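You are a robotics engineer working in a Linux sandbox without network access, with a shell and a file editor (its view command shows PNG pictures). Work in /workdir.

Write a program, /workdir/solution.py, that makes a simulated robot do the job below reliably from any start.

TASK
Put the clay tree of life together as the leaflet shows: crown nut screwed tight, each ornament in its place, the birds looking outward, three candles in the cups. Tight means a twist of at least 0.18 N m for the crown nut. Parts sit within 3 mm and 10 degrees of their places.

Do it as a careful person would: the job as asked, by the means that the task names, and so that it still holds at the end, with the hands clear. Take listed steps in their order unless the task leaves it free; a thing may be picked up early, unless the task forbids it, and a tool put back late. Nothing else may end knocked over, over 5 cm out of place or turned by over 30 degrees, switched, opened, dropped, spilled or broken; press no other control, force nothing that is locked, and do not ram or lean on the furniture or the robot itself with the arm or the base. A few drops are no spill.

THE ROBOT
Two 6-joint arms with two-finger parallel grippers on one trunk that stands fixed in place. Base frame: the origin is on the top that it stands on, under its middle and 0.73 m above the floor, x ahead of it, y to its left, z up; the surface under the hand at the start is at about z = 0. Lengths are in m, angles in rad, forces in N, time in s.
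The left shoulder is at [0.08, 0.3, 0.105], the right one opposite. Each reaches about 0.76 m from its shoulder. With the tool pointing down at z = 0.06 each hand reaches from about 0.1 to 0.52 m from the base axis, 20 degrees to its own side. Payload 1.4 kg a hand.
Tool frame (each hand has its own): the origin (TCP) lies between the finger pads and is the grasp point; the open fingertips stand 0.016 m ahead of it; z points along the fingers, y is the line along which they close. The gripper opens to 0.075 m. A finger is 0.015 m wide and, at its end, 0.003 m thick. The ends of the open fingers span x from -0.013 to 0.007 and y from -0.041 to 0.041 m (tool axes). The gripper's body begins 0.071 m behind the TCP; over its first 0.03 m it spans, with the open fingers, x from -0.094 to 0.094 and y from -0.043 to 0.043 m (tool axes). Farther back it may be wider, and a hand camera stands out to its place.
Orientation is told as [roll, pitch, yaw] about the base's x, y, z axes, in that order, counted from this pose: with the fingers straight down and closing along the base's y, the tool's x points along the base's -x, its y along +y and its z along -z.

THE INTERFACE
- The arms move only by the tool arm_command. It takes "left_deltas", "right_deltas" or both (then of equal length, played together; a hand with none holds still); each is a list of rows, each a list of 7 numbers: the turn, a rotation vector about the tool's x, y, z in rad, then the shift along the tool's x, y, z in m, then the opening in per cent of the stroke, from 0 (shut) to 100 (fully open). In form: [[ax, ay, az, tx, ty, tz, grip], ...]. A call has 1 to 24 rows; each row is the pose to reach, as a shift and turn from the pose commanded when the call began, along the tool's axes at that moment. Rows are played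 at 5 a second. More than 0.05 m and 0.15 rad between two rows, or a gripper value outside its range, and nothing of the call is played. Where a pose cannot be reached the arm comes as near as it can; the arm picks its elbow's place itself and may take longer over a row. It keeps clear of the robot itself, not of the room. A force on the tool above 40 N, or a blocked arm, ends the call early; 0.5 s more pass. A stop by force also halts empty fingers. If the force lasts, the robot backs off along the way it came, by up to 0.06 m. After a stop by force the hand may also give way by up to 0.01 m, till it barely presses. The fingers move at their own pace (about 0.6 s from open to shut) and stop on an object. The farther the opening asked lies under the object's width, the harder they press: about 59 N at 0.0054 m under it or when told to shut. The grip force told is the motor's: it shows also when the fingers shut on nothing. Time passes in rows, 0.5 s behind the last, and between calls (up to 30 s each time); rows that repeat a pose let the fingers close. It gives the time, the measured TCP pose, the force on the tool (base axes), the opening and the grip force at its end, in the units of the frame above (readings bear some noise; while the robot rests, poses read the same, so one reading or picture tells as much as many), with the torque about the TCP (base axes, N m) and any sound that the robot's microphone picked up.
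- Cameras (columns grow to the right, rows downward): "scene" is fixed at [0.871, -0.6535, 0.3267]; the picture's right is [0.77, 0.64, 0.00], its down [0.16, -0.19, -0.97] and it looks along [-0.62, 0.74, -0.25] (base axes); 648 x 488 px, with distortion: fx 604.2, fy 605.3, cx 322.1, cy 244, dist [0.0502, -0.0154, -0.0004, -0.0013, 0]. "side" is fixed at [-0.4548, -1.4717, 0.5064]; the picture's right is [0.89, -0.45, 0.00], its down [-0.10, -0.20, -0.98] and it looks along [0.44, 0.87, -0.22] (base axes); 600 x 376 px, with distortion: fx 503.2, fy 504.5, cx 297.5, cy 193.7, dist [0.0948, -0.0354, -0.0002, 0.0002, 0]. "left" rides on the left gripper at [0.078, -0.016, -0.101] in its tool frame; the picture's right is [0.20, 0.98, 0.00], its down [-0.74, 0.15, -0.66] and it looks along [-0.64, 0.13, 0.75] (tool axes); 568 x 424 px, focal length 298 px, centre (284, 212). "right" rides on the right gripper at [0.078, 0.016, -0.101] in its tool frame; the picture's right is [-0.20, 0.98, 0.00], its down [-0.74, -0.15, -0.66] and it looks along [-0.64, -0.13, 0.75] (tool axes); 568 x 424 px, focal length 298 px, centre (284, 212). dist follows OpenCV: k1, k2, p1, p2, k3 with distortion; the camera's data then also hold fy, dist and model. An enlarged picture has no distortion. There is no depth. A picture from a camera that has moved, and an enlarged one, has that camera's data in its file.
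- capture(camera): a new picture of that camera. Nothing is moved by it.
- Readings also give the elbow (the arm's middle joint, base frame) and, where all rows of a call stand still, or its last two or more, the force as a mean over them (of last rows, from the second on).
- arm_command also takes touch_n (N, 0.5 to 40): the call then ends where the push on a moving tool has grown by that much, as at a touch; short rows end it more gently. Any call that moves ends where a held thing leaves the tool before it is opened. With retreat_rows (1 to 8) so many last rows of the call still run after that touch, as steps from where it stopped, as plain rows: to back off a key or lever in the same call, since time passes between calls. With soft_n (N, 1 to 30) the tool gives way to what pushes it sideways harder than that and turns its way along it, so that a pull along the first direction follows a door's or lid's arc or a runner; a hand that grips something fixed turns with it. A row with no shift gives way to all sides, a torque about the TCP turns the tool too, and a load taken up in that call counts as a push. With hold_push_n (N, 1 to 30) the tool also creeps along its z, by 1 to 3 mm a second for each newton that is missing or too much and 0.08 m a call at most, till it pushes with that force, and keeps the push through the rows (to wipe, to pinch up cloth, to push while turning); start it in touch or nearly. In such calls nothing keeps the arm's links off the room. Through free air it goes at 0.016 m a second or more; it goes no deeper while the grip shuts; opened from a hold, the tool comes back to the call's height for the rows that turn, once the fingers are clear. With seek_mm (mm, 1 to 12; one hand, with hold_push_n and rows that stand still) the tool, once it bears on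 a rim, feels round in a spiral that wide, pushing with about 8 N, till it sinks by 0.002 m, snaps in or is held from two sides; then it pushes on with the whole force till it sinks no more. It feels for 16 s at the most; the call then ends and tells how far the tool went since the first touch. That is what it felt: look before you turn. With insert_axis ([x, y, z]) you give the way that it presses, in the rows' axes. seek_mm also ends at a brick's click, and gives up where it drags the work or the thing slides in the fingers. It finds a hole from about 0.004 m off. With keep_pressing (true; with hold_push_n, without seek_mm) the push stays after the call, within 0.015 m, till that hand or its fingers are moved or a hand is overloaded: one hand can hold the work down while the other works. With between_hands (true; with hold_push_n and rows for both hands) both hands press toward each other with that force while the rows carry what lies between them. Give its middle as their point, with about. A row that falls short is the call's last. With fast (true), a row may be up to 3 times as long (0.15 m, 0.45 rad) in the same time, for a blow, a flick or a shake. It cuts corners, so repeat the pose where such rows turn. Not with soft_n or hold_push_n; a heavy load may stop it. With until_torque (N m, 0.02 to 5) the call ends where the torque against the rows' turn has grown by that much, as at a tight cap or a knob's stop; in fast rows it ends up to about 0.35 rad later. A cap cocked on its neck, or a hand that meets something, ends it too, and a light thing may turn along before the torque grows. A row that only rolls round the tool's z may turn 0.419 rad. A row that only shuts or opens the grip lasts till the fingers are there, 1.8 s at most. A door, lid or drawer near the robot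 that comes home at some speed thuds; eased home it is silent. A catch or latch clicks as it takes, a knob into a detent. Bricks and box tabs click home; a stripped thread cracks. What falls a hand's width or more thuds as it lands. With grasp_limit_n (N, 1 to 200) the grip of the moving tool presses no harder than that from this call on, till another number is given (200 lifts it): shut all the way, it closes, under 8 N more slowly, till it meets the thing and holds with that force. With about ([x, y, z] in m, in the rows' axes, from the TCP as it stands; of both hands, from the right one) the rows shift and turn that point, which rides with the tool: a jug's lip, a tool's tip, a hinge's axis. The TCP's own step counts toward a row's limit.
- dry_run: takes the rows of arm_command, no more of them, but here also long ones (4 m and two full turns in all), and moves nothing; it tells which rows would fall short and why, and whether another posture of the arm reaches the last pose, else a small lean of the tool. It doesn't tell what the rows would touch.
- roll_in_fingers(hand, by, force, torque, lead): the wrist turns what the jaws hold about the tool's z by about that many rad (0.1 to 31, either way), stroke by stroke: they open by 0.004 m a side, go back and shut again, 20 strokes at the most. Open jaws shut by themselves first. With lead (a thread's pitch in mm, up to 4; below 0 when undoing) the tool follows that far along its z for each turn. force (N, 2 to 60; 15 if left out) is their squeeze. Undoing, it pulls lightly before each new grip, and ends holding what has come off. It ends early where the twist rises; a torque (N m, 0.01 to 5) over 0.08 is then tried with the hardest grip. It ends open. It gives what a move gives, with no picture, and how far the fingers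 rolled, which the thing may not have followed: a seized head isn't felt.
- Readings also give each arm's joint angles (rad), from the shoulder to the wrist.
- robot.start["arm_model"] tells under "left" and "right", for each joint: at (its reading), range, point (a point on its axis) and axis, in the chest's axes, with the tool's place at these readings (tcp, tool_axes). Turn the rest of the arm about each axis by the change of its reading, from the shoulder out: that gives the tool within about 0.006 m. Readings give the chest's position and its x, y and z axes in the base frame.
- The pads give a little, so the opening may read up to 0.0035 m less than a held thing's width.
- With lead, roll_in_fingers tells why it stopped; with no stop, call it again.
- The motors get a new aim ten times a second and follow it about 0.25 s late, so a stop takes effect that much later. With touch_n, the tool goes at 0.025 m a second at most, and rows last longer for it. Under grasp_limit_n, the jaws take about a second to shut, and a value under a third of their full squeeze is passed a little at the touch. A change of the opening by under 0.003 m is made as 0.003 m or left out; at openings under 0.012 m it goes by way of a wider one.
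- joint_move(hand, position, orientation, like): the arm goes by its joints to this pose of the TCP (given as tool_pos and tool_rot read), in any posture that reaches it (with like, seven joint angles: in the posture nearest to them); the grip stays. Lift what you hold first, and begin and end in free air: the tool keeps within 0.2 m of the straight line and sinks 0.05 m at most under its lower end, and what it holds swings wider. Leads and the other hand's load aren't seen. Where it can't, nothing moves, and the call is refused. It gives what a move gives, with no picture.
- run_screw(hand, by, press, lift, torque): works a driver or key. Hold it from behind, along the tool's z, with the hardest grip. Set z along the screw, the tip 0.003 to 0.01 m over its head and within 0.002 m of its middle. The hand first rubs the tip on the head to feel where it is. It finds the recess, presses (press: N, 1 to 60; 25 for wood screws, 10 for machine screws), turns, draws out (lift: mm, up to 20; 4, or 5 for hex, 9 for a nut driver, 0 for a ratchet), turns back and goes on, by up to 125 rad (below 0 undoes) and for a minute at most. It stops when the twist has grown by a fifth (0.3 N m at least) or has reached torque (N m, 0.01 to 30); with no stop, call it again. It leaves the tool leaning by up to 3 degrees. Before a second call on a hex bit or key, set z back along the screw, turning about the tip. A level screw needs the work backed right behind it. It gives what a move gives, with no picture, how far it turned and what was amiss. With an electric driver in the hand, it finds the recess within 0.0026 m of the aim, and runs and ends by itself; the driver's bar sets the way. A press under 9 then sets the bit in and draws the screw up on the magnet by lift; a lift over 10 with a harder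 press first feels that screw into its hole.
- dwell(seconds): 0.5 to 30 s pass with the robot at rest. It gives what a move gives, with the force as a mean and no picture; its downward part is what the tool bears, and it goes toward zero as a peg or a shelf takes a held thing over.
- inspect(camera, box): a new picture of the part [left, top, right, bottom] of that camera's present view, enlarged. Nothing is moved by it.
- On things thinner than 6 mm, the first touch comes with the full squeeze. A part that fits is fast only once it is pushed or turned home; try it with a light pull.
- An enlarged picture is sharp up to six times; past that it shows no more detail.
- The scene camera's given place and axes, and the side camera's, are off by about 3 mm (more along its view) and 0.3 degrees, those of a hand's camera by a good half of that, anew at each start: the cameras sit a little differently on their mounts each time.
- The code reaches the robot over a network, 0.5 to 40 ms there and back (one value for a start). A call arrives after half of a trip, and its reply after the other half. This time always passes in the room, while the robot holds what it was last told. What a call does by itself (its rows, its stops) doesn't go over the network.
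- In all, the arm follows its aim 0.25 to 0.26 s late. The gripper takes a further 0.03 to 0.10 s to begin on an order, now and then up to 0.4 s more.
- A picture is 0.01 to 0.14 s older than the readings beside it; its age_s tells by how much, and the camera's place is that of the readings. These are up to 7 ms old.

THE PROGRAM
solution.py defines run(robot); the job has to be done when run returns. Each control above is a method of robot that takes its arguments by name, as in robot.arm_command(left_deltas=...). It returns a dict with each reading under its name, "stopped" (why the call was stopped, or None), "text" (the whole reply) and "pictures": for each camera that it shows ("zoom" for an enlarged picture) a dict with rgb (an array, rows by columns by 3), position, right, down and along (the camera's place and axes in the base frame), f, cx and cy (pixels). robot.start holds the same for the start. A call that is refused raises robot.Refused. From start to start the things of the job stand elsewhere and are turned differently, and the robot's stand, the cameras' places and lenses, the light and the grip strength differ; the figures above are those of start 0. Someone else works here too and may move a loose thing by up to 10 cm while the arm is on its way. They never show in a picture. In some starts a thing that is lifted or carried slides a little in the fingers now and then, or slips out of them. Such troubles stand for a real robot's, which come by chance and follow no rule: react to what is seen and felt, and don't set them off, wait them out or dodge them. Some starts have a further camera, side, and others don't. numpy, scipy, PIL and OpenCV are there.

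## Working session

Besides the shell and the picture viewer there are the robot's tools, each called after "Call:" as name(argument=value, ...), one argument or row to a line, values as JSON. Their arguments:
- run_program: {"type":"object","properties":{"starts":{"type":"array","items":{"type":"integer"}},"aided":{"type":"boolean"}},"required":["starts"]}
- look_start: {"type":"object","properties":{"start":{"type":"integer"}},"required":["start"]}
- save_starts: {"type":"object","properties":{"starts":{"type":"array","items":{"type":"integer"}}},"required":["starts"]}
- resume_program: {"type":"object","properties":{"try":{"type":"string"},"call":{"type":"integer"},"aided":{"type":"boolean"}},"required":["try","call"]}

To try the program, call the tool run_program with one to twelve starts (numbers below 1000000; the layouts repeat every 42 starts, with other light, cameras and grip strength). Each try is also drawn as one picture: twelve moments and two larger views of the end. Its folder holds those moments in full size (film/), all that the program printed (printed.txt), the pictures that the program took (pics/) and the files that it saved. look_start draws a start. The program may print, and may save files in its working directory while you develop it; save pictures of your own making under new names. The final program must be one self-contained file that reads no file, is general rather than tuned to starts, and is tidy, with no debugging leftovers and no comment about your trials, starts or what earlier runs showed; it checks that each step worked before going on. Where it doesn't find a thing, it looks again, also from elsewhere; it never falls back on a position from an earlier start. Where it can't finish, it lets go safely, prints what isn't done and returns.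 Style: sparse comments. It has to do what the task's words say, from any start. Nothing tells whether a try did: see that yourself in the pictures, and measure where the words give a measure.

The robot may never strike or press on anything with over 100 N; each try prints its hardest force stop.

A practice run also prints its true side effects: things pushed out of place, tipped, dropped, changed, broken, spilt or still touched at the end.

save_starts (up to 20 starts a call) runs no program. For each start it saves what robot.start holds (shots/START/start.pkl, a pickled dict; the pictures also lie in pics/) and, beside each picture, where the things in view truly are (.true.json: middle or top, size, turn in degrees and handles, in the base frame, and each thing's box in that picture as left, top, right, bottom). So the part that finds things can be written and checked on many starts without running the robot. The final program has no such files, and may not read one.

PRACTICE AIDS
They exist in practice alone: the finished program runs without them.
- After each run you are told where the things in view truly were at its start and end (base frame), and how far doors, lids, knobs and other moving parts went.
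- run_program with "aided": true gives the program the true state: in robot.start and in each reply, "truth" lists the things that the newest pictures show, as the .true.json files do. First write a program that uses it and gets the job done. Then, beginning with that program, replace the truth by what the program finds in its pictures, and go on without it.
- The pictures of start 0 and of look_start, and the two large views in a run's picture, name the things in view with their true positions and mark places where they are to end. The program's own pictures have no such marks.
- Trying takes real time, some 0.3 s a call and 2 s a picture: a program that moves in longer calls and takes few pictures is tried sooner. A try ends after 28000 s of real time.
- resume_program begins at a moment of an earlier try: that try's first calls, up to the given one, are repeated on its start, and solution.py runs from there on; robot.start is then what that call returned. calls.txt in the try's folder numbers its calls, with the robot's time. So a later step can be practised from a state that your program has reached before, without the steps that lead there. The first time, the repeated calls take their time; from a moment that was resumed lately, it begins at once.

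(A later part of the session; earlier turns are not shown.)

Call:
run_program(
  starts=[107,56,42,50,109,105,94,91,80],
)

```text
start 107: the program ran to its end; ended at 1861 s after 1312 calls; force stops 0; side effects: none; picture: runs/039_start107/film.png
truly, at the start (base frame, m): tree foot middle [0.311, -0.156, 0.075], turned -81.0 degrees; long bough middle [0.46, -0.085, 0.031], turned 100.0 degrees; trunk bead middle [0.42, -0.402, 0.018], turned 90.0 degrees; short bough middle [0.546, -0.472, 0.021], turned 145.0 degrees; clay cactus middle [0.192, -0.216, 0.026], turned -74.0 degrees; clay pomegranate middle [0.219, 0.084, 0.02], turned 0.0 degrees; clay flower middle [0.118, 0.009, 0.016], turned 118.0 degrees; clay bird middle [0.394, -0.363, 0.007], turned 47.0 degrees; clay bird middle [0.485, 0.11, 0.007], turned -39.0 degrees; clay flower middle [0.127, 0.152, 0.016], turned -156.0 degrees; clay cactus middle [0.449, 0.097, 0.026], turned -79.0 degrees; clay pomegranate middle [0.139, -0.29, 0.02], turned -103.0 degrees; purple candle middle [0.298, -0.292, 0.034], turned -3.0 degrees; purple candle middle [0.471, -0.266, 0.034], turned -53.0 degrees; purple candle middle [0.308, -0.342, 0.034], turned 152.0 degrees; crown nut middle [0.084, -0.133, 0.017], turned 15.0 degrees
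truly, at the end (base frame, m): tree foot middle [0.361, -0.132, 0.075], turned -128.0 degrees; long bough middle [0.362, -0.132, 0.081], turned 52.0 degrees; trunk bead middle [0.36, -0.131, 0.094], turned -173.0 degrees; short bough middle [0.361, -0.131, 0.133], turned -129.0 degrees; clay cactus middle [0.415, -0.129, 0.047], turned -81.0 degrees; clay pomegranate middle [0.351, -0.078, 0.041], turned 86.0 degrees; clay flower middle [0.307, -0.203, 0.085], turned 21.0 degrees; clay bird middle [0.391, -0.093, 0.163], turned 51.0 degrees; clay bird middle [0.331, -0.169, 0.163], turned -128.0 degrees; clay flower middle [0.416, -0.061, 0.085], turned -145.0 degrees; clay cactus middle [0.372, -0.186, 0.047], turned 7.0 degrees; clay pomegranate middle [0.307, -0.134, 0.041], turned 118.0 degrees; purple candle middle [0.361, -0.132, 0.19], turned 62.0 degrees; purple candle middle [0.278, -0.239, 0.122], turned -69.0 degrees; purple candle middle [0.444, -0.025, 0.122], turned -163.0 degrees; crown nut middle [0.361, -0.132, 0.155], turned -63.0 degrees
front right pomegranate: the pomegranate cannot be reached
front right pomegranate: the front right pomegranate is not seen on its seat
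yellow bird: the yellow bird left the fingers
The tree of life is put together.
[call 1312 t 1860 real 2786] pics 547

start 56: the program ran to its end; ended at 1282 s after 897 calls; force stops 0; side effects: none; picture: runs/039_start56/film.png
truly, at the start (base frame, m): tree foot middle [0.304, 0.052, 0.075], turned -92.0 degrees; long bough middle [0.486, 0.198, 0.031], turned 94.0 degrees; trunk bead middle [0.433, -0.33, 0.018], turned -95.0 degrees; short bough middle [0.443, -0.192, 0.021], turned -80.0 degrees; clay cactus middle [0.271, 0.424, 0.026], turned 7.0 degrees; clay pomegranate middle [0.218, 0.201, 0.02], turned 120.0 degrees; clay flower middle [0.414, 0.239, 0.016], turned 88.0 degrees; clay bird middle [0.468, 0.102, 0.011], turned 178.0 degrees; clay bird middle [0.201, 0.234, 0.007], turned 142.0 degrees; clay flower middle [0.344, 0.434, 0.016], turned -133.0 degrees; clay cactus middle [0.482, -0.036, 0.026], turned -118.0 degrees; clay pomegranate middle [0.152, 0.028, 0.02], turned -88.0 degrees; purple candle middle [0.174, -0.157, 0.034], turned -147.0 degrees; purple candle middle [0.322, -0.141, 0.034], turned -81.0 degrees; purple candle middle [0.473, -0.095, 0.034], turned -35.0 degrees; crown nut middle [0.08, 0.038, 0.017], turned -24.0 degrees
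truly, at the end (base frame, m): tree foot middle [0.3, 0.055, 0.075], turned -117.0 degrees; long bough middle [0.3, 0.055, 0.081], turned 62.0 degrees; trunk bead middle [0.299, 0.054, 0.094], turned -46.0 degrees; short bough middle [0.299, 0.055, 0.133], turned -117.0 degrees; clay cactus middle [0.352, 0.07, 0.047], turned -86.0 degrees; clay pomegranate middle [0.247, 0.041, 0.041], turned -6.0 degrees; clay flower middle [0.258, -0.024, 0.085], turned 113.0 degrees; clay bird middle [0.322, 0.099, 0.163], turned 64.0 degrees; clay bird middle [0.277, 0.012, 0.163], turned -117.0 degrees; clay flower middle [0.343, 0.135, 0.085], turned 89.0 degrees; clay cactus middle [0.32, 0.005, 0.047], turned -29.0 degrees; clay pomegranate middle [0.279, 0.106, 0.041], turned -64.0 degrees; purple candle middle [0.3, 0.055, 0.19], turned -122.0 degrees; purple candle middle [0.364, 0.175, 0.122], turned -82.0 degrees; purple candle middle [0.236, -0.063, 0.122], turned 1.0 degrees; crown nut middle [0.3, 0.055, 0.155], turned 29.0 degrees
crown nut: the short bough is not where it was
The tree of life is put together.
[call 897 t 1282 real 2045] pics 375

start 42: the program ran to its end; ended at 1487 s after 980 calls; force stops 0; side effects: none; picture: runs/039_start42/film.png
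truly, at the start (base frame, m): tree foot middle [0.43, -0.011, 0.075], turned 84.0 degrees; long bough middle [0.477, 0.237, 0.031], turned -94.0 degrees; trunk bead middle [0.472, -0.192, 0.018], turned -124.0 degrees; short bough middle [0.491, -0.276, 0.021], turned -31.0 degrees; clay cactus middle [0.247, 0.44, 0.026], turned 6.0 degrees; clay pomegranate middle [0.413, 0.156, 0.02], turned 179.0 degrees; clay flower middle [0.221, 0.149, 0.016], turned 92.0 degrees; clay bird middle [0.333, 0.086, 0.007], turned 138.0 degrees; clay bird middle [0.164, 0.075, 0.007], turned -29.0 degrees; clay flower middle [0.189, 0.231, 0.016], turned 110.0 degrees; clay cactus middle [0.4, 0.348, 0.026], turned -82.0 degrees; clay pomegranate middle [0.152, 0.316, 0.02], turned -117.0 degrees; purple candle middle [0.395, -0.293, 0.034], turned -51.0 degrees; purple candle middle [0.263, -0.088, 0.034], turned 73.0 degrees; purple candle middle [0.398, -0.385, 0.034], turned -79.0 degrees; crown nut middle [0.211, -0.003, 0.017], turned 17.0 degrees
truly, at the end (base frame, m): tree foot middle [0.375, -0.053, 0.075], turned 56.0 degrees; long bough middle [0.375, -0.053, 0.081], turned -123.0 degrees; trunk bead middle [0.375, -0.052, 0.094], turned 178.0 degrees; short bough middle [0.375, -0.052, 0.133], turned 56.0 degrees; clay cactus middle [0.429, -0.045, 0.047], turned 56.0 degrees; clay pomegranate middle [0.361, 0.0, 0.041], turned 95.0 degrees; clay flower middle [0.326, -0.129, 0.085], turned 117.0 degrees; clay bird middle [0.402, -0.012, 0.163], turned 56.0 degrees; clay bird middle [0.348, -0.092, 0.163], turned -125.0 degrees; clay flower middle [0.423, 0.023, 0.085], turned 100.0 degrees; clay cactus middle [0.389, -0.105, 0.047], turned -20.0 degrees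; clay pomegranate middle [0.321, -0.059, 0.041], turned -12.0 degrees; purple candle middle [0.448, 0.06, 0.122], turned -63.0 degrees; purple candle middle [0.374, -0.053, 0.19], turned 69.0 degrees; purple candle middle [0.301, -0.167, 0.122], turned -11.0 degrees; crown nut middle [0.375, -0.053, 0.155], turned -69.0 degrees
back right cactus: the bead is not where it was
The tree of life is put together.
[call 980 t 1487 real 2288] pics 391

start 50: the program ran to its end; ended at 1423 s after 956 calls; force stops 0; side effects: none; picture: runs/039_start50/film.png
truly, at the start (base frame, m): tree foot middle [0.206, 0.0, 0.075], turned -70.0 degrees; long bough middle [0.488, 0.217, 0.031], turned 92.0 degrees; trunk bead middle [0.349, 0.095, 0.018], turned 83.0 degrees; short bough middle [0.526, -0.202, 0.021], turned 11.0 degrees; clay cactus middle [0.153, 0.38, 0.026], turned -169.0 degrees; clay pomegranate middle [0.413, 0.425, 0.02], turned -43.0 degrees; clay flower middle [0.412, 0.135, 0.016], turned -7.0 degrees; clay bird middle [0.19, 0.315, 0.007], turned 96.0 degrees; clay bird middle [0.41, 0.355, 0.007], turned -179.0 degrees; clay flower middle [0.062, 0.148, 0.016], turned 2.0 degrees; clay cactus middle [0.15, 0.145, 0.026], turned 45.0 degrees; clay pomegranate middle [0.424, 0.219, 0.02], turned 135.0 degrees; purple candle middle [0.22, -0.143, 0.034], turned 171.0 degrees; purple candle middle [0.366, 0.04, 0.034], turned 1.0 degrees; purple candle middle [0.343, -0.087, 0.034], turned 177.0 degrees; crown nut middle [0.429, -0.286, 0.017], turned -164.0 degrees
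truly, at the end (base frame, m): tree foot middle [0.262, 0.004, 0.075], turned -142.0 degrees; long bough middle [0.261, 0.003, 0.081], turned 38.0 degrees; trunk bead middle [0.262, 0.004, 0.094], turned 42.0 degrees; short bough middle [0.262, 0.004, 0.133], turned 38.0 degrees; clay cactus middle [0.259, -0.051, 0.047], turned 67.0 degrees; clay pomegranate middle [0.208, 0.014, 0.041], turned 129.0 degrees; clay flower middle [0.19, -0.052, 0.085], turned -53.0 degrees; clay bird middle [0.3, 0.033, 0.163], turned 38.0 degrees; clay bird middle [0.224, -0.025, 0.163], turned -142.0 degrees; clay flower middle [0.332, 0.058, 0.085], turned 82.0 degrees; clay cactus middle [0.316, -0.006, 0.047], turned -6.0 degrees; clay pomegranate middle [0.264, 0.059, 0.041], turned 52.0 degrees; purple candle middle [0.261, 0.003, 0.19], turned -127.0 degrees; purple candle middle [0.155, -0.079, 0.122], turned 3.0 degrees; purple candle middle [0.367, 0.087, 0.122], turned 125.0 degrees; crown nut middle [0.262, 0.004, 0.155], turned 168.0 degrees
crown nut: the short bough is not where it was
The tree of life is put together.
[call 956 t 1423 real 2324] pics 387

start 109: the program ran to its end; ended at 1503 s after 972 calls; force stops 0; side effects: none; picture: runs/039_start109/film.png
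truly, at the start (base frame, m): tree foot middle [0.335, -0.175, 0.075], turned -100.0 degrees; long bough middle [0.422, 0.238, 0.031], turned 91.0 degrees; trunk bead middle [0.209, -0.573, 0.018], turned 113.0 degrees; short bough middle [0.379, -0.316, 0.021], turned -24.0 degrees; clay cactus middle [0.403, -0.04, 0.026], turned -41.0 degrees; clay pomegranate middle [0.152, 0.299, 0.02], turned 70.0 degrees; clay flower middle [0.516, 0.147, 0.016], turned 32.0 degrees; clay bird middle [0.121, -0.143, 0.007], turned -68.0 degrees; clay bird middle [0.363, 0.151, 0.007], turned -56.0 degrees; clay flower middle [0.335, -0.045, 0.016], turned -42.0 degrees; clay cactus middle [0.151, -0.045, 0.012], turned 29.0 degrees; clay pomegranate middle [0.132, 0.042, 0.02], turned -101.0 degrees; purple candle middle [0.077, -0.474, 0.034], turned -172.0 degrees; purple candle middle [0.403, -0.451, 0.034], turned -86.0 degrees; purple candle middle [0.386, -0.382, 0.034], turned 93.0 degrees; crown nut middle [0.211, -0.106, 0.017], turned 92.0 degrees
truly, at the end (base frame, m): tree foot middle [0.268, -0.131, 0.075], turned -107.0 degrees; long bough middle [0.268, -0.131, 0.081], turned 72.0 degrees; trunk bead middle [0.267, -0.131, 0.094], turned -154.0 degrees; short bough middle [0.267, -0.131, 0.133], turned 72.0 degrees; clay cactus middle [0.317, -0.109, 0.047], turned -92.0 degrees; clay pomegranate middle [0.218, -0.154, 0.041], turned 56.0 degrees; clay flower middle [0.241, -0.216, 0.085], turned 35.0 degrees; clay bird middle [0.281, -0.085, 0.163], turned 67.0 degrees; clay bird middle [0.253, -0.177, 0.163], turned -109.0 degrees; clay flower middle [0.296, -0.045, 0.085], turned 12.0 degrees; clay cactus middle [0.297, -0.178, 0.047], turned 132.0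 degrees; clay pomegranate middle [0.239, -0.085, 0.041], turned -73.0 degrees; purple candle middle [0.309, -0.003, 0.122], turned 0.0 degrees; purple candle middle [0.226, -0.26, 0.122], turned -48.0 degrees; purple candle middle [0.268, -0.131, 0.19], turned 157.0 degrees; crown nut middle [0.268, -0.131, 0.155], turned 11.0 degrees
foot: the crown nut is not where it was
The tree of life is put together.
[call 972 t 1502 real 2414] pics 401

start 105: the program ran to its end; ended at 1513 s after 1039 calls; force stops 0; side effects: none; picture: runs/039_start105/film.png
truly, at the start (base frame, m): tree foot middle [0.295, -0.389, 0.075], turned 50.0 degrees; long bough middle [0.557, -0.035, 0.031], turned 156.0 degrees; trunk bead middle [0.212, -0.583, 0.018], turned 43.0 degrees; short bough middle [0.435, -0.611, 0.021], turned 152.0 degrees; clay cactus middle [0.48, -0.12, 0.012], turned 102.0 degrees; clay pomegranate middle [0.198, -0.226, 0.02], turned 39.0 degrees; clay flower middle [0.176, -0.055, 0.016], turned 64.0 degrees; clay bird middle [0.161, -0.2, 0.007], turned -174.0 degrees; clay bird middle [0.173, -0.034, 0.007], turned 88.0 degrees; clay flower middle [0.441, -0.459, 0.016], turned -128.0 degrees; clay cactus middle [0.11, -0.11, 0.026], turned 72.0 degrees; clay pomegranate middle [0.483, -0.276, 0.02], turned -101.0 degrees; purple candle middle [0.432, -0.708, 0.034], turned 144.0 degrees; purple candle middle [0.486, -0.53, 0.034], turned 72.0 degrees; purple candle middle [0.23, -0.661, 0.034], turned 58.0 degrees; crown nut middle [0.142, -0.622, 0.017], turned 154.0 degrees
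truly, at the end (base frame, m): tree foot middle [0.346, -0.343, 0.075], turned 81.0 degrees; long bough middle [0.346, -0.343, 0.081], turned -100.0 degrees; trunk bead middle [0.344, -0.343, 0.094], turned 41.0 degrees; short bough middle [0.345, -0.343, 0.133], turned 80.0 degrees; clay cactus middle [0.381, -0.385, 0.047], turned -162.0 degrees; clay pomegranate middle [0.311, -0.301, 0.041], turned 138.0 degrees; clay flower middle [0.33, -0.431, 0.085], turned -85.0 degrees; clay bird middle [0.353, -0.295, 0.163], turned 81.0 degrees; clay bird middle [0.338, -0.39, 0.163], turned -102.0 degrees; clay flower middle [0.362, -0.255, 0.085], turned -99.0 degrees; clay cactus middle [0.392, -0.314, 0.047], turned 35.0 degrees; clay pomegranate middle [0.3, -0.372, 0.041], turned 73.0 degrees; purple candle middle [0.322, -0.476, 0.122], turned 166.0 degrees; purple candle middle [0.37, -0.21, 0.122], turned 113.0 degrees; purple candle middle [0.346, -0.343, 0.19], turned 99.0 degrees; crown nut middle [0.346, -0.343, 0.155], turned 146.0 degrees
back right cactus: the cactus is not held so that it can be put down there
The tree of life is put together.
[call 1039 t 1513 real 2493] pics 418

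start 94: the program ran to its end; ended at 1434 s after 977 calls; force stops 0; side effects: none; picture: runs/039_start94/film.png
truly, at the start (base frame, m): tree foot middle [0.384, -0.007, 0.075], turned 17.0 degrees; long bough middle [0.554, 0.286, 0.031], turned 179.0 degrees; trunk bead middle [0.171, -0.046, 0.018], turned -5.0 degrees; short bough middle [0.498, -0.307, 0.021], turned -98.0 degrees; clay cactus middle [0.534, 0.351, 0.026], turned -120.0 degrees; clay pomegranate middle [0.234, 0.043, 0.02], turned -26.0 degrees; clay flower middle [0.243, 0.095, 0.016], turned 178.0 degrees; clay bird middle [0.485, 0.198, 0.007], turned -90.0 degrees; clay bird middle [0.226, 0.251, 0.014], turned 144.0 degrees; clay flower middle [0.465, 0.356, 0.016], turned 162.0 degrees; clay cactus middle [0.198, 0.091, 0.026], turned 95.0 degrees; clay pomegranate middle [0.436, 0.208, 0.02], turned -94.0 degrees; purple candle middle [0.218, -0.395, 0.034], turned 52.0 degrees; purple candle middle [0.219, -0.002, 0.034], turned -73.0 degrees; purple candle middle [0.477, -0.21, 0.034], turned -69.0 degrees; crown nut middle [0.112, -0.153, 0.017], turned 69.0 degrees
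truly, at the end (base frame, m): tree foot middle [0.338, -0.014, 0.075], turned 81.0 degrees; long bough middle [0.338, -0.013, 0.081], turned 80.0 degrees; trunk bead middle [0.338, -0.013, 0.094], turned 37.0 degrees; short bough middle [0.337, -0.013, 0.133], turned -99.0 degrees; clay cactus middle [0.373, -0.055, 0.047], turned -143.0 degrees; clay pomegranate middle [0.302, 0.028, 0.041], turned 32.0 degrees; clay flower middle [0.324, -0.102, 0.085], turned 78.0 degrees; clay bird middle [0.345, 0.034, 0.163], turned 82.0 degrees; clay bird middle [0.329, -0.061, 0.163], turned -98.0 degrees; clay flower middle [0.353, 0.076, 0.085], turned 65.0 degrees; clay cactus middle [0.384, 0.016, 0.047], turned 81.0 degrees; clay pomegranate middle [0.292, -0.043, 0.041], turned 168.0 degrees; purple candle middle [0.36, 0.119, 0.122], turned 130.0 degrees; purple candle middle [0.337, -0.013, 0.19], turned -58.0 degrees; purple candle middle [0.315, -0.147, 0.122], turned -61.0 degrees; crown nut middle [0.338, -0.014, 0.155], turned 39.0 degrees
crown nut: the arm was stopped
yellow bird: the yellow bird cannot be reached
yellow bird: the arm was stopped
The tree of life is put together.
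[call 977 t 1434 real 2418] pics 402

start 91: the program ran to its end; ended at 1455 s after 1068 calls; force stops 0; side effects: none; picture: runs/039_start91/film.png
truly, at the start (base frame, m): tree foot middle [0.331, -0.076, 0.075], turned -80.0 degrees; long bough middle [0.454, 0.239, 0.031], turned -85.0 degrees; trunk bead middle [0.482, -0.139, 0.018], turned -82.0 degrees; short bough middle [0.475, -0.421, 0.021], turned -119.0 degrees; clay cactus middle [0.168, -0.062, 0.026], turned -49.0 degrees; clay pomegranate middle [0.522, 0.263, 0.02], turned 158.0 degrees; clay flower middle [0.346, 0.318, 0.016], turned 113.0 degrees; clay bird middle [0.184, -0.183, 0.007], turned -77.0 degrees; clay bird middle [0.101, 0.033, 0.007], turned 79.0 degrees; clay flower middle [0.206, -0.168, 0.016], turned -23.0 degrees; clay cactus middle [0.197, 0.241, 0.026], turned 81.0 degrees; clay pomegranate middle [0.146, 0.087, 0.012], turned -6.0 degrees; purple candle middle [0.36, -0.209, 0.034], turned 82.0 degrees; purple candle middle [0.237, -0.258, 0.034], turned -70.0 degrees; purple candle middle [0.219, -0.303, 0.034], turned 5.0 degrees; crown nut middle [0.428, -0.222, 0.017], turned 131.0 degrees
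truly, at the end (base frame, m): tree foot middle [0.407, -0.016, 0.075], turned -116.0 degrees; long bough middle [0.407, -0.016, 0.081], turned -111.0 degrees; trunk bead middle [0.408, -0.017, 0.094], turned -72.0 degrees; short bough middle [0.406, -0.017, 0.133], turned -117.0 degrees; clay cactus middle [0.46, -0.002, 0.047], turned -117.0 degrees; clay pomegranate middle [0.353, -0.031, 0.041], turned 81.0 degrees; clay flower middle [0.375, -0.1, 0.085], turned 5.0 degrees; clay bird middle [0.428, 0.026, 0.163], turned 63.0 degrees; clay bird middle [0.384, -0.06, 0.163], turned -116.0 degrees; clay flower middle [0.439, 0.068, 0.085], turned -52.0 degrees; clay cactus middle [0.428, -0.067, 0.047], turned 93.0 degrees; clay pomegranate middle [0.385, 0.034, 0.041], turned -47.0 degrees; purple candle middle [0.407, -0.016, 0.19], turned 92.0 degrees; purple candle middle [0.456, 0.11, 0.122], turned -21.0 degrees; purple candle middle [0.359, -0.142, 0.122], turned 56.0 degrees; crown nut middle [0.407, -0.016, 0.155], turned 97.0 degrees
front left pomegranate: the front left pomegranate is not seen on its seat
The tree of life is put together.
[call 1068 t 1455 real 2397] pics 441

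start 80: the program ran to its end; ended at 1459 s after 934 calls; force stops 0; side effects: none; picture: runs/039_start80/film.png
truly, at the start (base frame, m): tree foot middle [0.301, -0.07, 0.075], turned -118.0 degrees; long bough middle [0.45, 0.116, 0.031], turned 88.0 degrees; trunk bead middle [0.35, -0.294, 0.018], turned 97.0 degrees; short bough middle [0.428, -0.412, 0.021], turned 0.0 degrees; clay cactus middle [0.206, 0.211, 0.012], turned -91.0 degrees; clay pomegranate middle [0.392, 0.141, 0.02], turned 50.0 degrees; clay flower middle [0.474, 0.336, 0.016], turned 143.0 degrees; clay bird middle [0.094, 0.173, 0.007], turned -81.0 degrees; clay bird middle [0.128, 0.098, 0.007], turned -116.0 degrees; clay flower middle [0.169, 0.236, 0.016], turned -163.0 degrees; clay cactus middle [0.535, 0.109, 0.026], turned 11.0 degrees; clay pomegranate middle [0.183, 0.085, 0.02], turned -11.0 degrees; purple candle middle [0.501, -0.281, 0.034], turned -164.0 degrees; purple candle middle [0.232, -0.198, 0.034], turned -126.0 degrees; purple candle middle [0.222, -0.473, 0.034], turned -12.0 degrees; crown nut middle [0.453, -0.202, 0.017], turned -125.0 degrees
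truly, at the end (base frame, m): tree foot middle [0.329, -0.027, 0.075], turned -141.0 degrees; long bough middle [0.329, -0.027, 0.081], turned 40.0 degrees; trunk bead middle [0.33, -0.027, 0.094], turned 99.0 degrees; short bough middle [0.328, -0.027, 0.133], turned 39.0 degrees; clay cactus middle [0.327, -0.082, 0.047], turned -98.0 degrees; clay pomegranate middle [0.275, -0.018, 0.041], turned -125.0 degrees; clay flower middle [0.261, -0.085, 0.085], turned 12.0 degrees; clay bird middle [0.094, 0.173, 0.007], turned -81.0 degrees; clay bird middle [0.128, 0.098, 0.007], turned -116.0 degrees; clay flower middle [0.398, 0.031, 0.085], turned -141.0 degrees; clay cactus middle [0.383, -0.036, 0.047], turned -110.0 degrees; clay pomegranate middle [0.331, 0.028, 0.041], turned -69.0 degrees; purple candle middle [0.501, -0.281, 0.034], turned -164.0 degrees; purple candle middle [0.232, -0.198, 0.034], turned -126.0 degrees; purple candle middle [0.222, -0.473, 0.034], turned -12.0 degrees; crown nut middle [0.329, -0.027, 0.155], turned 178.0 degrees
front right pomegranate: the front right pomegranate is not seen on its seat
front right pomegranate: the pomegranate does not show in the fingers
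the pomegranate is set down by feel
back right cactus: the cactus left the fingers
back right cactus: the fingers did not close as they should
back right cactus: the cactus has moved
long bough: the long bough left the fingers
crown nut: the short bough is not where it was
teal bird: the arm was stopped
Not done: teal bird, yellow bird, top candle, left candle, right candle
[call 934 t 1459 real 2246] pics 381
```

```bash
cd /workdir && grep -n "^[A-Z]\|carry\|!!" runs/039_start80/log.txt | cut -c1-230
```

```text
1:BEGIN foot [call 2 t 0 real 5]
85:STAND_FOOT foot [call 123 t 198 real 249]
87:FILL foot [call 123 t 198 real 254]
88:  carry foot [290.4 -81.8  74.5] tilt 0 right cost 0.58 w 5.6 in part 20 on table 20 -> foot [324. -48.  -0.] [call 123 t 198 real 255]
101:STAND_FOOT foot [call 142 t 226 real 284]
117:FILL front left pomegranate [call 161 t 282 real 332]
118:  carry pomegranate [175.8  75.4  22. ] tilt 0 left cost 1.1 w 28.0 in part 40 on table 40 -> front left pomegranate [291.3  -4.5  21.6] [call 161 t 282 real 333]
147:FILL front right pomegranate [call 192 t 316 real 377]
148:  carry pomegranate [384.  126.9  22. ] tilt 0 right cost 1.58 w 28.0 in part 30 on table 30 -> front right pomegranate [272.4 -74.   21.6] [call 192 t 316 real 377]
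208:  !! TROUBLE Trouble the front right pomegranate is not seen on its seat ['fill', 'carry', 'insert', 'verify'] [call 244 t 373 real 473]
209:RECOVER front right pomegranate [call 244 t 373 real 473]
238:FILL front right pomegranate [call 274 t 434 real 527]
239:  carry pomegranate [219.8  -6.7  21.4] tilt 146 left cost 9.37 w 30.0 in part 107 on table 45 -> free spot [ 347.6 -166.2   15.6] [call 274 t 434 real 629]
247:  !! TROUBLE Trouble the pomegranate does not show in the fingers ['carry', 'take', 'look_at_load', 'fit_load'] [call 287 t 479 real 664]
248:RECOVER front right pomegranate [call 287 t 479 real 664]
257:  !! TROUBLE Trouble the pomegranate does not show in the fingers ['lay_aside', 'set_down', 'look_at_load', 'fit_load'] [call 299 t 501 real 697]
274:FILL front right pomegranate [call 317 t 536 real 729]
275:  carry pomegranate [127.7 -61.8  13.1] tilt 68 right cost 2.51 w 28.0 in part 50 on table 18 -> front right pomegranate [270.8 -75.3  21.6] [call 317 t 536 real 730]
312:FILL back left cactus [call 350 t 574 real 777]
313:  carry cactus [528.1  93.   27.1] tilt 0 left cost 2.06 w 24.5 in part 50 on table 50 -> back left cactus [370.8 -27.3  21.6] [call 350 t 574 real 778]
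342:FILL back right cactus [call 383 t 616 real 830]
343:  carry cactus [199.8 202.   12.8] tilt 91 right cost 6.86 w 34.0 in part 91 on table 30 -> free spot [190.3 -50.7  13.3] [call 383 t 616 real 836]
352:   !! STOP 396 stopped in row 10 (right hand): the held thing left the tool; the commanded pose is now the measured one
353:  !! TROUBLE Trouble the cactus left the fingers ['carry', 'set_down', 'bring', 'travel', 'follow_up'] [call 397 t 643 real 861]
354:RECOVER back right cactus [call 397 t 643 real 861]
363:FILL back right cactus [call 415 t 668 real 886]
364:  carry cactus [187.9   1.6  12.8] tilt 91 right cost 6.21 w 34.0 in part 91 on table 45 -> free spot [194.5 -91.1  13.3] [call 415 t 668 real 900]
368:  !! TROUBLE Trouble the fingers did not close as they should ['fill', 'carry', 'take', 'pinch', 'pinch'] [call 424 t 691 real 919]
370:RECOVER back right cactus [call 426 t 694 real 921]
375:FILL back right cactus [call 435 t 705 real 932]
376:  carry cactus [189.5   0.1  12.7] tilt 91 left cost 7.31 w 24.0 in part 76 on table 15 -> free spot [201.  -61.3  13.3] [call 435 t 705 real 944]
378:  !! TROUBLE Trouble the cactus has moved ['fill', 'carry', 'take', '__enter__', 'hand_at'] [call 438 t 724 real 955]
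379:RECOVER back right cactus [call 438 t 724 real 955]
384:FILL back right cactus [call 447 t 737 real 967]
385:  carry cactus [178.9   0.6  11.8] tilt 92 right cost 7.67 w 24.0 in part 92 on table 0 -> free spot [ 123.3 -171.7   13.3] [call 447 t 737 real 978]
396:    !! SLID 10.4
402:FILL back right cactus [call 471 t 783 real 1029]
403:  carry cactus [ 131.6 -152.6   12.5] tilt 91 right cost 3.16 w 24.5 in part 60 on table 31 -> back right cactus [352.1 -96.8  21.6] [call 471 t 783 real 1030]
436:FILL long bough [call 501 t 818 real 1086]
437:  carry long bough [440.7 102.5  31.4] tilt 0 right cost 1.59 w 7.0 in part 30 on table 30 -> long bough [321.9 -51.4  50.5] [call 501 t 818 real 1086]
446:   !! STOP 514 stopped in row 6 (right hand): the held thing left the tool; the commanded pose is now the measured one
447:  !! TROUBLE Trouble the long bough left the fingers ['carry', 'insert', 'bring', 'travel', 'follow_up'] [call 515 t 837 real 1104]
448:RECOVER long bough [call 515 t 837 real 1104]
463:FILL long bough [call 534 t 862 real 1137]
464:  carry long bough [417.3  35.3  31.4] tilt 0 right cost 1.97 w 7.0 in part 30 on table 30 -> long bough [321.9 -51.4  50.5] [call 534 t 862 real 1138]
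496:FILL pink flower [call 568 t 904 real 1200]
497:  carry pink flower [163.8 226.7  17.7] tilt 0 left cost 1.54 w 29.500000000000004 in part 10 on table 10 -> pink flower [345.   35.6  69. ] [call 568 t 904 real 1200]
526:FILL orange flower [call 598 t 940 real 1248]
527:  carry orange flower [470.4 320.   17.7] tilt 0 left cost 3.29 w 29.500000000000004 in part 30 on table 30 -> orange flower [ 302.2 -137.4   69. ] [call 598 t 940 real 1248]
556:FILL bead [call 628 t 981 real 1308]
557:  carry bead [ 334.9 -306.    18. ] tilt 0 right cost 2.14 w 34.0 in part 20 on table 20 -> bead [321.6 -48.4  76.3] [call 628 t 981 real 1309]
587:FILL short bough [call 656 t 1014 real 1352]
588:  carry short bough [ 410.3 -425.9   20.8] tilt 0 right cost 1.83 w 33.2 in part 20 on table 20 -> short bough [320.8 -50.8 112.2] [call 656 t 1014 real 1352]
622:FILL crown nut [call 689 t 1051 real 1412]
623:  carry crown nut [ 438.9 -215.2   17. ] tilt 0 right cost 1.02 w 30.0 in part 30 on table 30 -> crown nut [320.8 -50.8 144. ] [call 689 t 1051 real 1412]
658:SCREW crown nut [call 720 t 1084 real 1459]
860:  !! TROUBLE Trouble the short bough is not where it was ['screw', 'tighten', 'firm_up', 'nut_dots', 'follow_crown'] [call 893 t 1384 real 2134]
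861:RECOVER crown nut [call 896 t 1388 real 2143]
870:SCREW crown nut [call 908 t 1413 real 2166]
898:FILL teal bird [call 931 t 1441 real 2224]
899:  carry teal bird [ 89.2 162.4   7.2] tilt 90 left cost 8.02 w 26.000000000000004 in part 90 on table 0 -> free spot [207.4  42.9   7.2] [call 931 t 1441 real 2233]
900:   !! REACH 933 left hand out of reach, approached as far as the arm can: row 9 (row 9: the arm would meet the robot's body; short by 0.003 m and 0.017 rad)
901:ABORT the arm was stopped
902:  !! TROUBLE Trouble the arm was stopped ['take', '__enter__', 'hand_at', 'visit', 'travel', 'follow_up'] [call 933 t 1455 real 2243]
```

View /workdir/runs/039_start80/film.png

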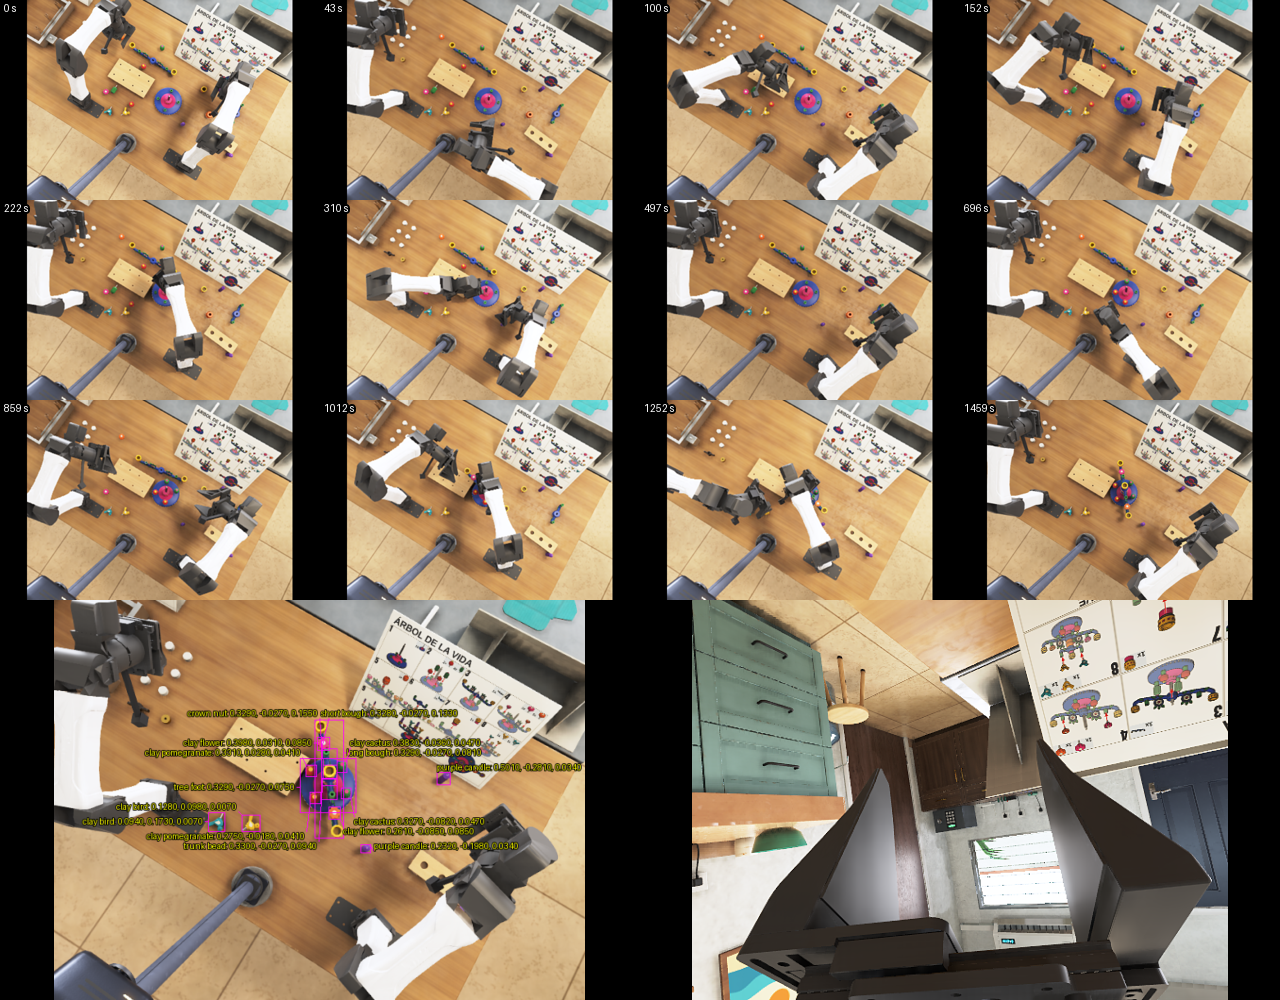

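```bash
cd /workdir && sed -n 147,237p runs/039_start80/log.txt | cut -c1-200
```

```text
FILL front right pomegranate [call 192 t 316 real 377]
  carry pomegranate [384.  126.9  22. ] tilt 0 right cost 1.58 w 28.0 in part 30 on table 30 -> front right pomegranate [272.4 -74.   21.6] [call 192 t 316 real 377]
       locate pomegranate 1 0.83 deg [-0.4 -0.   0. ] mm [ 5.  -0.4 -0.2] d81 c195
       locate pomegranate 2 0.72 deg [ 0.1 -0.1  0. ] mm [ 0.2 -0.1 -0. ] d82 c198
       locate pomegranate 2 0.57 deg [ 0.1 -0.3  0. ] mm [0.3 0.3 0.3] d83 c200
    pinch 28.0 -> 27.0 21.1
    bear 25.0 off [ 0.4  0.1 -0.1] tilt 0.2 F [-0.8, -2.6, -0.6] w 27.0
       fit_load pomegranate 1 0.43 deg [-4.1  5.8 -0.1] mm [-2.6  0.3  0.3] d84 c203
       fit_load pomegranate 1 0.16 deg [-0.1  1.1 -0. ] mm [-0.9  0.2 -0.2] d85 c203
    load off 5.0
    insert [call 203 t 332 real 392]
    post 2 [-88.5 221.6  35.7] own [-114.9  -42.9   87.3] [call 205 t 340 real 403]
       follow_host foot 2 0.68 deg [-0.1  0.   0.2] mm [ 0.3 -0.8 -0.2]  c207
       anchored foot 1 0.78 deg [-0.2 -0.1 -0.1] mm [ 0.8 -1.  -0.6]  c207
       anchored foot 1 0.56 deg [ 0.   0.2 -0. ] mm [-0.5 -1.4 -0. ]  c207
       fit_load pomegranate 2 0.46 deg [-3.9  2.5 -0. ] mm [0.9 0.7 0.3] d86 c207
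    bear 18.8 off [-0.8 -1.2 -0.3] tilt 0.4 F [1.6, 0.1, -0.2] w 27.0
       anchored foot 1 0.66 deg [-0.1  0.1 -0.3] mm [ 1.2 -0.3 -0.2]  c210
       anchored foot 1 0.47 deg [ 0.3  0.2 -0.1] mm [-0.6 -1.5 -0.1]  c210
       fit_load pomegranate 2 0.35 deg [ 0.7  0.  -0. ] mm [ 0.6 -0.  -0.6] d88 c210
    load off 4.5
    bear 18.8 off [1.  0.9 0.5] tilt 0.5 F [-0.2, -1.0, -1.3] w 27.0
       anchored foot 1 0.7 deg [-0.   0.1 -0.1] mm [ 0.8 -0.6 -0.5]  c213
       anchored foot 1 0.55 deg [-0.1  0.1 -0. ] mm [-0.7 -0.9 -0.2]  c213
       fit_load pomegranate 2 0.34 deg [-4.1  8.1 -0. ] mm [-0.4 -0.7 -0.1] d90 c213
    bear 18.8 off [-0.3 -1.3  0. ] tilt 0.1 F [0.7, 1.8, -0.9] w 27.0
       anchored foot 1 0.7 deg [ 0.   0.1 -0.2] mm [ 0.8 -0.5 -0. ]  c216
       anchored foot 1 0.55 deg [-0.1  0.1 -0. ] mm [-0.6 -1.  -0.2]  c216
       fit_load pomegranate 2 0.33 deg [-2.2  7.3 -0. ] mm [-0.1  0.3 -0.9] d92 c216
    bear 18.8 off [0.7 0.9 0.6] tilt 0.2 F [-1.1, -0.7, -1.7] w 27.0
       anchored foot 1 0.71 deg [-0.   0.2 -0.1] mm [ 0.5 -0.1 -0.4]  c219
       anchored foot 1 0.53 deg [-0.1  0.  -0. ] mm [-0.6 -1.1 -0.2]  c219
       fit_load pomegranate 2 0.36 deg [-3.7  9.2 -0. ] mm [-0.  -0.3 -0.5] d94 c219
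    bear 17.3 off [1.1 0.5 1. ] tilt 0.1 F [1.4, 1.1, -0.6] w 27.0
    descend [call 223 t 356 real 436]
    bear 10.3 off [2.  2.6 1.4] tilt 1.0 F [0.0, -0.9, -0.2] w 27.0
       anchored foot 1 0.61 deg [-0.3  0.2  0. ] mm [ 0.2  0.6 -1.3]  c226
       anchored foot 1 0.48 deg [ 0.3  0.  -0.2] mm [-0.4 -1.7  0.2]  c226
       fit_load pomegranate 2 0.35 deg [2.2 1.4 0. ] mm [0.4 0.9 0.9] d96 c226
    load off 5.4
    bear 6.8 off [ 0.4 -0.   0.3] tilt 0.1 F [0.5, -0.3, -1.3] w 27.0
    bear 18.8 off [-0.7  0.8 -1. ] tilt 0.4 F [-0.2, -1.6, -0.4] w 27.0
       anchored foot 1 0.69 deg [-0.   0.1 -0.1] mm [ 0.8 -0.3 -0.6]  c230
       anchored foot 1 0.49 deg [ 0.4  0.1 -0. ] mm [-0.2 -1.6  0.1]  c230
       fit_load pomegranate 2 0.34 deg [-6.1  9.9  0. ] mm [-1.4 -0.6 -1.3] d98 c230
    bear 18.8 off [-1.8 -0.6  0.5] tilt 0.5 F [2.0, 0.8, -0.2] w 27.0
       anchored foot 1 0.7 deg [-0.1  0.2 -0.1] mm [ 1.2 -0.4 -0.2]  c233
       anchored foot 1 0.48 deg [0.3 0.1 0. ] mm [-0.3 -1.3  0. ]  c233
       fit_load pomegranate 2 0.34 deg [-2.2  5.9  0. ] mm [-0.3  0.4 -0.7] d100 c233
    bear 17.3 off [0.  0.2 0. ] tilt 0.1 F [0.4, 0.0, 1.4] w 27.0
    descend [call 236 t 367 real 459]
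    bear 10.3 off [3.5 3.  1.9] tilt 1.1 F [-0.3, 0.3, 1.4] w 27.0
       anchored foot 1 0.65 deg [-0.1  0.2 -0.1] mm [ 0.8 -0.4 -1.2]  c239
       anchored foot 1 0.46 deg [ 0.4  0.1 -0.1] mm [-0.1 -1.7  0.2]  c239
       fit_load pomegranate 2 0.33 deg [-1.2  9.4  0.1] mm [-0.3  1.4  0.4] d102 c239
    load off 4.0
    bear -1.0 off [2.8 5.4 2.3] tilt 1.5 F [1.2, 2.6, 0.8] w 27.0
       follow_host foot 2 0.67 deg [-0.1 -0.   0. ] mm [-0.  -0.6  0.5]  c244
       anchored foot 1 0.74 deg [-0.3  0.  -0. ] mm [ 0.1  0.3 -0.2]  c244
       anchored foot 1 0.57 deg [-0.   0.1 -0. ] mm [-0.  -1.3  0.3]  c244
       sits pomegranate 2 0.04 deg [-0.6 -0.2  0. ] mm [-0.   1.3  1.2] d104 c244
  !! TROUBLE Trouble the front right pomegranate is not seen on its seat ['fill', 'carry', 'insert', 'verify'] [call 244 t 373 real 473]
RECOVER front right pomegranate [call 244 t 373 real 473]
    find_foot [call 248 t 382 real 478]
      disc 0.89 [320. -48.   0.]
      disc 0.87 [320. -48.   0.]
       spot_foot foot 1 0.73 deg [0.  0.  0.2] mm [ 0.2 -0.  -0.3] d106 c253
    check [call 253 t 389 real 487]
       follow_host foot 1 0.69 deg [-0.1 -0.   0.1] mm [-0.1 -1.2  0.4]  c256
       anchored foot 1 0.7 deg [-0.2 -0.1  0.1] mm [-0.3 -0.9  1.3]  c256
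       sits pomegranate 1 0.0 deg [0. 0. 0.] mm [0. 0. 0.] d107 c256
       follow_host foot 1 0.68 deg [-0.  0. -0.] mm [-1.1  0.6  0.7]  c259
       anchored foot 1 0.69 deg [-0.   0.1 -0. ] mm [-1.4  0.4  1.1]  c259
       sits pomegranate 1 0.11 deg [ 0.2 -1.1 -0. ] mm [-1.6 -0.3  2. ] d108 c259
       follow_host foot 1 0.7 deg [-0.  -0.1 -0.3] mm [ 0.  -0.5  1.1]  c261
       anchored foot 1 0.7 deg [ 0.  -0.1 -0.2] mm [-0.2 -0.8  1.7]  c261
       sits pomegranate 1 0.0 deg [-0. -0.  0.] mm [0. 0. 0.] d109 c261
    check [call 261 t 410 real 503]
       follow_host foot 1 0.79 deg [-0.  -0.1  0.1] mm [-0.7  0.8  0.7]  c263
       anchored foot 1 0.78 deg [ 0.  -0.1  0.1] mm [-1.   0.6  1.2]  c263
       sits pomegranate 1 0.0 deg [-0.  0. -0.] mm [ 0.  -0.  -0.1] d110 c263
       follow_host foot 1 0.73 deg [-0.1  0.1  0.1] mm [ 0.2  0.7 -0.7]  c265
       anchored foot 1 0.74 deg [-0.2  0.3 -0. ] mm [-0.1  0.3 -0.8]  c265
       sits pomegranate 1 0.0 deg [0. 0. 0.] mm [ 0. -0.  0.] d111 c265
       follow_host foot 1 0.72 deg [-0.1  0.  -0.1] mm [-1.1 -1.6 -0.1]  c268
       anchored foot 1 0.72 deg [-0.4 -0.1 -0.1] mm [-1.2 -1.2  0.6]  c268
       sits pomegranate 1 0.0 deg [0. 0. 0.] mm [0. 0. 0.] d112 c268
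    search [call 268 t 426 real 517]
      113 rec1 pomegranate 0.89 [219.1  -5.4  20.6] tilt 146 low -0.8
      114 rec2 pomegranate 0.89 [219.8  -6.7  16.9] tilt 146 low -4.4
   searched: missing [] unsure [] [call 274 t 434 real 527]
```

```bash
cd /workdir && for s in 107 91; do echo == $s; n=$(grep -n "not seen on its seat" runs/039_start$s/log.txt | head -1 | cut -d: -f1); sed -n "$((n-42)),$((n+22))p" runs/039_start$s/log.txt | grep -v "anchored\|disc" | cut -c1-190; done
```

```text
== 107
    search [call 291 t 408 real 501]
      99 rec1 pomegranate 0.91 [ 121.3 -293.3   21. ] tilt 0 low -1.0
      100 rec2 pomegranate 0.94 [ 121.4 -295.2   17.2] tilt 0 low -4.9
      101 rec1 yellow bird 0.48 [243.3 339.3  12.4] tilt 68 low -1.2
      102 rec1 yellow bird 0.47 [247.7 329.5  14.2] tilt 67 low -0.2
      103 rec1 yellow bird 0.48 [243.1 343.9  11.9] tilt 65 low -0.0
      104 rec2 yellow bird 0.77 [478.4 100.5   7.8] tilt 90 low 0.5
   searched: missing [] unsure [] [call 352 t 476 real 587]
FILL front right pomegranate [call 352 t 476 real 587]
  carry pomegranate [ 121.4 -295.2   22. ] tilt 0 right cost 8.49 w 28.0 in part 40 on table 40 -> front right pomegranate [ 295.  -169.8   21.6] [call 352 t 476 real 623]
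       locate pomegranate 1 0.88 deg [ 0.1 -0.3  0. ] mm [ 2.4  4.6 -1.5] d105 c355
       locate pomegranate 2 0.8 deg [ 0.2 -0.1  0. ] mm [ 0.2  0.1 -0.4] d106 c358
       locate pomegranate 2 0.78 deg [ 0. -0.  0.] mm [ 0.4 -0.7  0.6] d107 c360
    pinch 28.0 -> 26.7 23.2
    bear 25.0 off [ 2.  -1.3 -2.2] tilt 0.7 F [1.0, 0.3, -1.3] w 26.7
       fit_load pomegranate 1 0.8 deg [-0.1  0.3 -0. ] mm [-0.4 -0.6  0.8] d108 c364
       fit_load pomegranate 1 0.77 deg [-0.1  0.2 -0. ] mm [-0.5 -0.6  0.2] d109 c364
    insert [call 364 t 519 real 653]
    post 2 [-31.5 298.   54.9] own [-15.5  -8.1 177.2] [call 367 t 533 real 672]
       follow_host foot 2 0.73 deg [-0.2 -0.1  0. ] mm [-1.1  1.  -0.8]  c369
       fit_load pomegranate 2 0.77 deg [ 0.2  0.1 -0. ] mm [-0.3 -3.2  0.2] d110 c369
    bear 18.8 off [-1.  -0.1 -1.4] tilt 0.3 F [0.7, -0.1, 1.0] w 26.7
       fit_load pomegranate 2 0.78 deg [-0.2 -0.2  0. ] mm [-0.3 -1.5  0.7] d112 c372
    bear 18.8 off [ 0.5 -0.4  0.5] tilt 0.2 F [-0.4, 0.0, -0.8] w 26.7
       fit_load pomegranate 2 0.75 deg [ 0.1 -0.1  0. ] mm [-1.  -0.2 -0.9] d114 c375
    bear 17.3 off [ 0.2 -0.1 -0.4] tilt 0.3 F [-0.6, -0.7, -0.6] w 26.7
    descend [call 377 t 538 real 681]
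    bear 10.3 off [-0.1 -3.1  1.4] tilt 0.4 F [-1.1, 0.8, 3.4] w 26.7
       fit_load pomegranate 2 0.82 deg [-0.1 -0.3  0. ] mm [-0.3 -0.9  0.8] d116 c380
    bear -1.0 off [ 1.2 -6.   4. ] tilt 1.7 F [0.8, -2.1, 0.9] w 26.7
       follow_host foot 2 0.7 deg [-0.1 -0.  -0.3] mm [-1.   1.3 -1. ]  c385
       sits pomegranate 2 0.0 deg [-0. -0.  0.] mm [-0.   0.  -0.1] d118 c385
  !! TROUBLE Trouble the front right pomegranate is not seen on its seat ['fill', 'carry', 'insert', 'verify'] [call 385 t 543 real 690]
RECOVER front right pomegranate [call 385 t 543 real 690]
    find_foot [call 391 t 558 real 698]
       spot_foot foot 1 0.8 deg [ 0.   0.1 -0.3] mm [ 0.2  0.  -0.4] d120 c396
    check [call 396 t 563 real 706]
       follow_host foot 1 0.75 deg [-0.   0.  -0.1] mm [-1.4  1.3  0.3]  c398
       sits pomegranate 1 0.0 deg [-0.  0.  0.] mm [0. 0. 0.] d121 c398
       follow_host foot 1 0.68 deg [ 0.   0.  -0.3] mm [-2.  -1.4  0.1]  c402
       sits pomegranate 1 0.0 deg [ 0.  0. -0.] mm [0. 0. 0.] d122 c402
       follow_host foot 1 0.67 deg [-0.1  0.   0. ] mm [2.  2.3 0.8]  c405
       sits pomegranate 1 0.08 deg [0.9 0.2 0. ] mm [ 0.4 -1.5  2.3] d123 c405
    check [call 405 t 584 real 721]
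       follow_host foot 1 0.76 deg [-0.1  0.   0.3] mm [2.8 1.4 1. ]  c407
       sits pomegranate 1 0.02 deg [-0.2 -0.  -0. ] mm [ 0.   0.2 -0.2] d124 c407
       follow_host foot 1 0.73 deg [-0.1 -0.1 -0.3] mm [-2.3 -1.6  0.4]  c409
       sits pomegranate 1 0.0 deg [-0. -0. -0.] mm [0. 0. 0.] d125 c409
== 91
       fit_load pomegranate 2 0.4 deg [0.4 0.4 0. ] mm [-1.4  0.2 -0.6] d81 c161
    bear 18.8 off [-1.1  0.2 -0.5] tilt 0.2 F [0.6, -1.4, -0.9] w 26.7
       fit_load pomegranate 2 0.41 deg [-1.1 -0.9  0. ] mm [ 0.4 -0.7 -0.1] d83 c164
    bear 17.3 off [-0.3 -0.   0.2] tilt 0.1 F [1.3, -1.1, 0.0] w 26.7
    descend [call 167 t 246 real 333]
    bear 10.3 off [ 1.6 -2.4  3.4] tilt 0.8 F [-0.6, 1.0, 3.5] w 26.7
       fit_load pomegranate 2 0.38 deg [-2.1 -3.3  0. ] mm [-1.3  1.2  1.6] d85 c170
    bear 4.9 off [ 0.  -0.5 -0.2] tilt 0.2 F [2.1, -1.0, -0.6] w 26.7
    bear 18.8 off [0.5 0.7 0.8] tilt 0.4 F [-0.6, 1.1, 0.0] w 26.7
       fit_load pomegranate 2 0.56 deg [2.6 3.2 0. ] mm [-4.1  1.5 -0.5] d87 c174
    load off 5.9
    bear 18.8 off [-6.7  4.5 -5.4] tilt 2.2 F [-0.1, -0.5, 0.0] w 26.7
       fit_load pomegranate 2 0.51 deg [-0.4 -0.5  0. ] mm [-0.6  2.1 -1.3] d89 c177
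    bear 18.8 off [ 2.6 -3.   1.9] tilt 1.0 F [0.0, -0.9, 1.0] w 26.7
       fit_load pomegranate 2 0.41 deg [ 0.2  0.8 -0. ] mm [ 1.9 -3.   0.5] d91 c180
    bear 18.8 off [ 0.6  0.5 -0.2] tilt 0.4 F [1.1, -2.2, -0.4] w 26.7
       fit_load pomegranate 2 0.39 deg [-3.  -4.2  0. ] mm [ 1.4  0.6 -1.3] d93 c183
    bear 17.3 off [-0.4 -0.1  0.3] tilt 0.1 F [-1.2, 0.5, -0.2] w 26.7
    descend [call 187 t 261 real 357]
    bear 10.3 off [ 0.4  2.1 -1.6] tilt 0.6 F [0.1, 0.8, 0.5] w 26.7
       fit_load pomegranate 2 0.46 deg [1.4 1.3 0. ] mm [-5.3  1.9  1.1] d95 c190
    load off 6.4
    bear -1.0 off [-3.3  7.1  1. ] tilt 1.8 F [-6.5, 5.1, 13.4] w 26.7
       follow_host foot 2 0.72 deg [ 0.1 -0.  -0.4] mm [ 0.5 -0.4  0.6]  c195
       sits pomegranate 2 0.01 deg [ 0.1  0.1 -0. ] mm [ 0.2 -0.1 -0.7] d97 c195
  !! TROUBLE Trouble the front left pomegranate is not seen on its seat ['fill', 'carry', 'insert', 'verify'] [call 195 t 267 real 367]
RECOVER front left pomegranate [call 195 t 267 real 367]
    find_foot [call 200 t 279 real 377]
       spot_foot foot 1 0.8 deg [-0.  0.  0.] mm [-0.  0.  0.] d99 c205
    check [call 205 t 284 real 383]
       follow_host foot 1 0.77 deg [-0.  0. -0.] mm [-0.2 -0.   0.7]  c207
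       sits pomegranate 1 0.0 deg [0. 0. 0.] mm [0. 0. 0.] d100 c207
       follow_host foot 1 0.82 deg [ 0.1 -0.1 -0.4] mm [ 1.5 -1.2 -0.1]  c209
       sits pomegranate 1 0.06 deg [-0.1  0.3 -0. ] mm [0.4 0.2 0.1] d101 c209
       follow_host foot 1 0.7 deg [ 0.  -0.   0.1] mm [-1.1 -1.3  0.4]  c212
       sits pomegranate 1 0.0 deg [0. 0. 0.] mm [0. 0. 0.] d102 c212
    check [call 212 t 302 real 398]
       follow_host foot 1 0.71 deg [ 0.  -0.1  0.4] mm [1.  0.3 0.8]  c214
       sits pomegranate 1 0.0 deg [0. 0. 0.] mm [0. 0. 0.] d103 c214
       follow_host foot 1 0.7 deg [ 0.   0.  -0.2] mm [-1.2  1.3  0.2]  c217
       sits pomegranate 1 0.01 deg [-0.  -0.1 -0. ] mm [-0.2  0.1 -0. ] d104 c217
```

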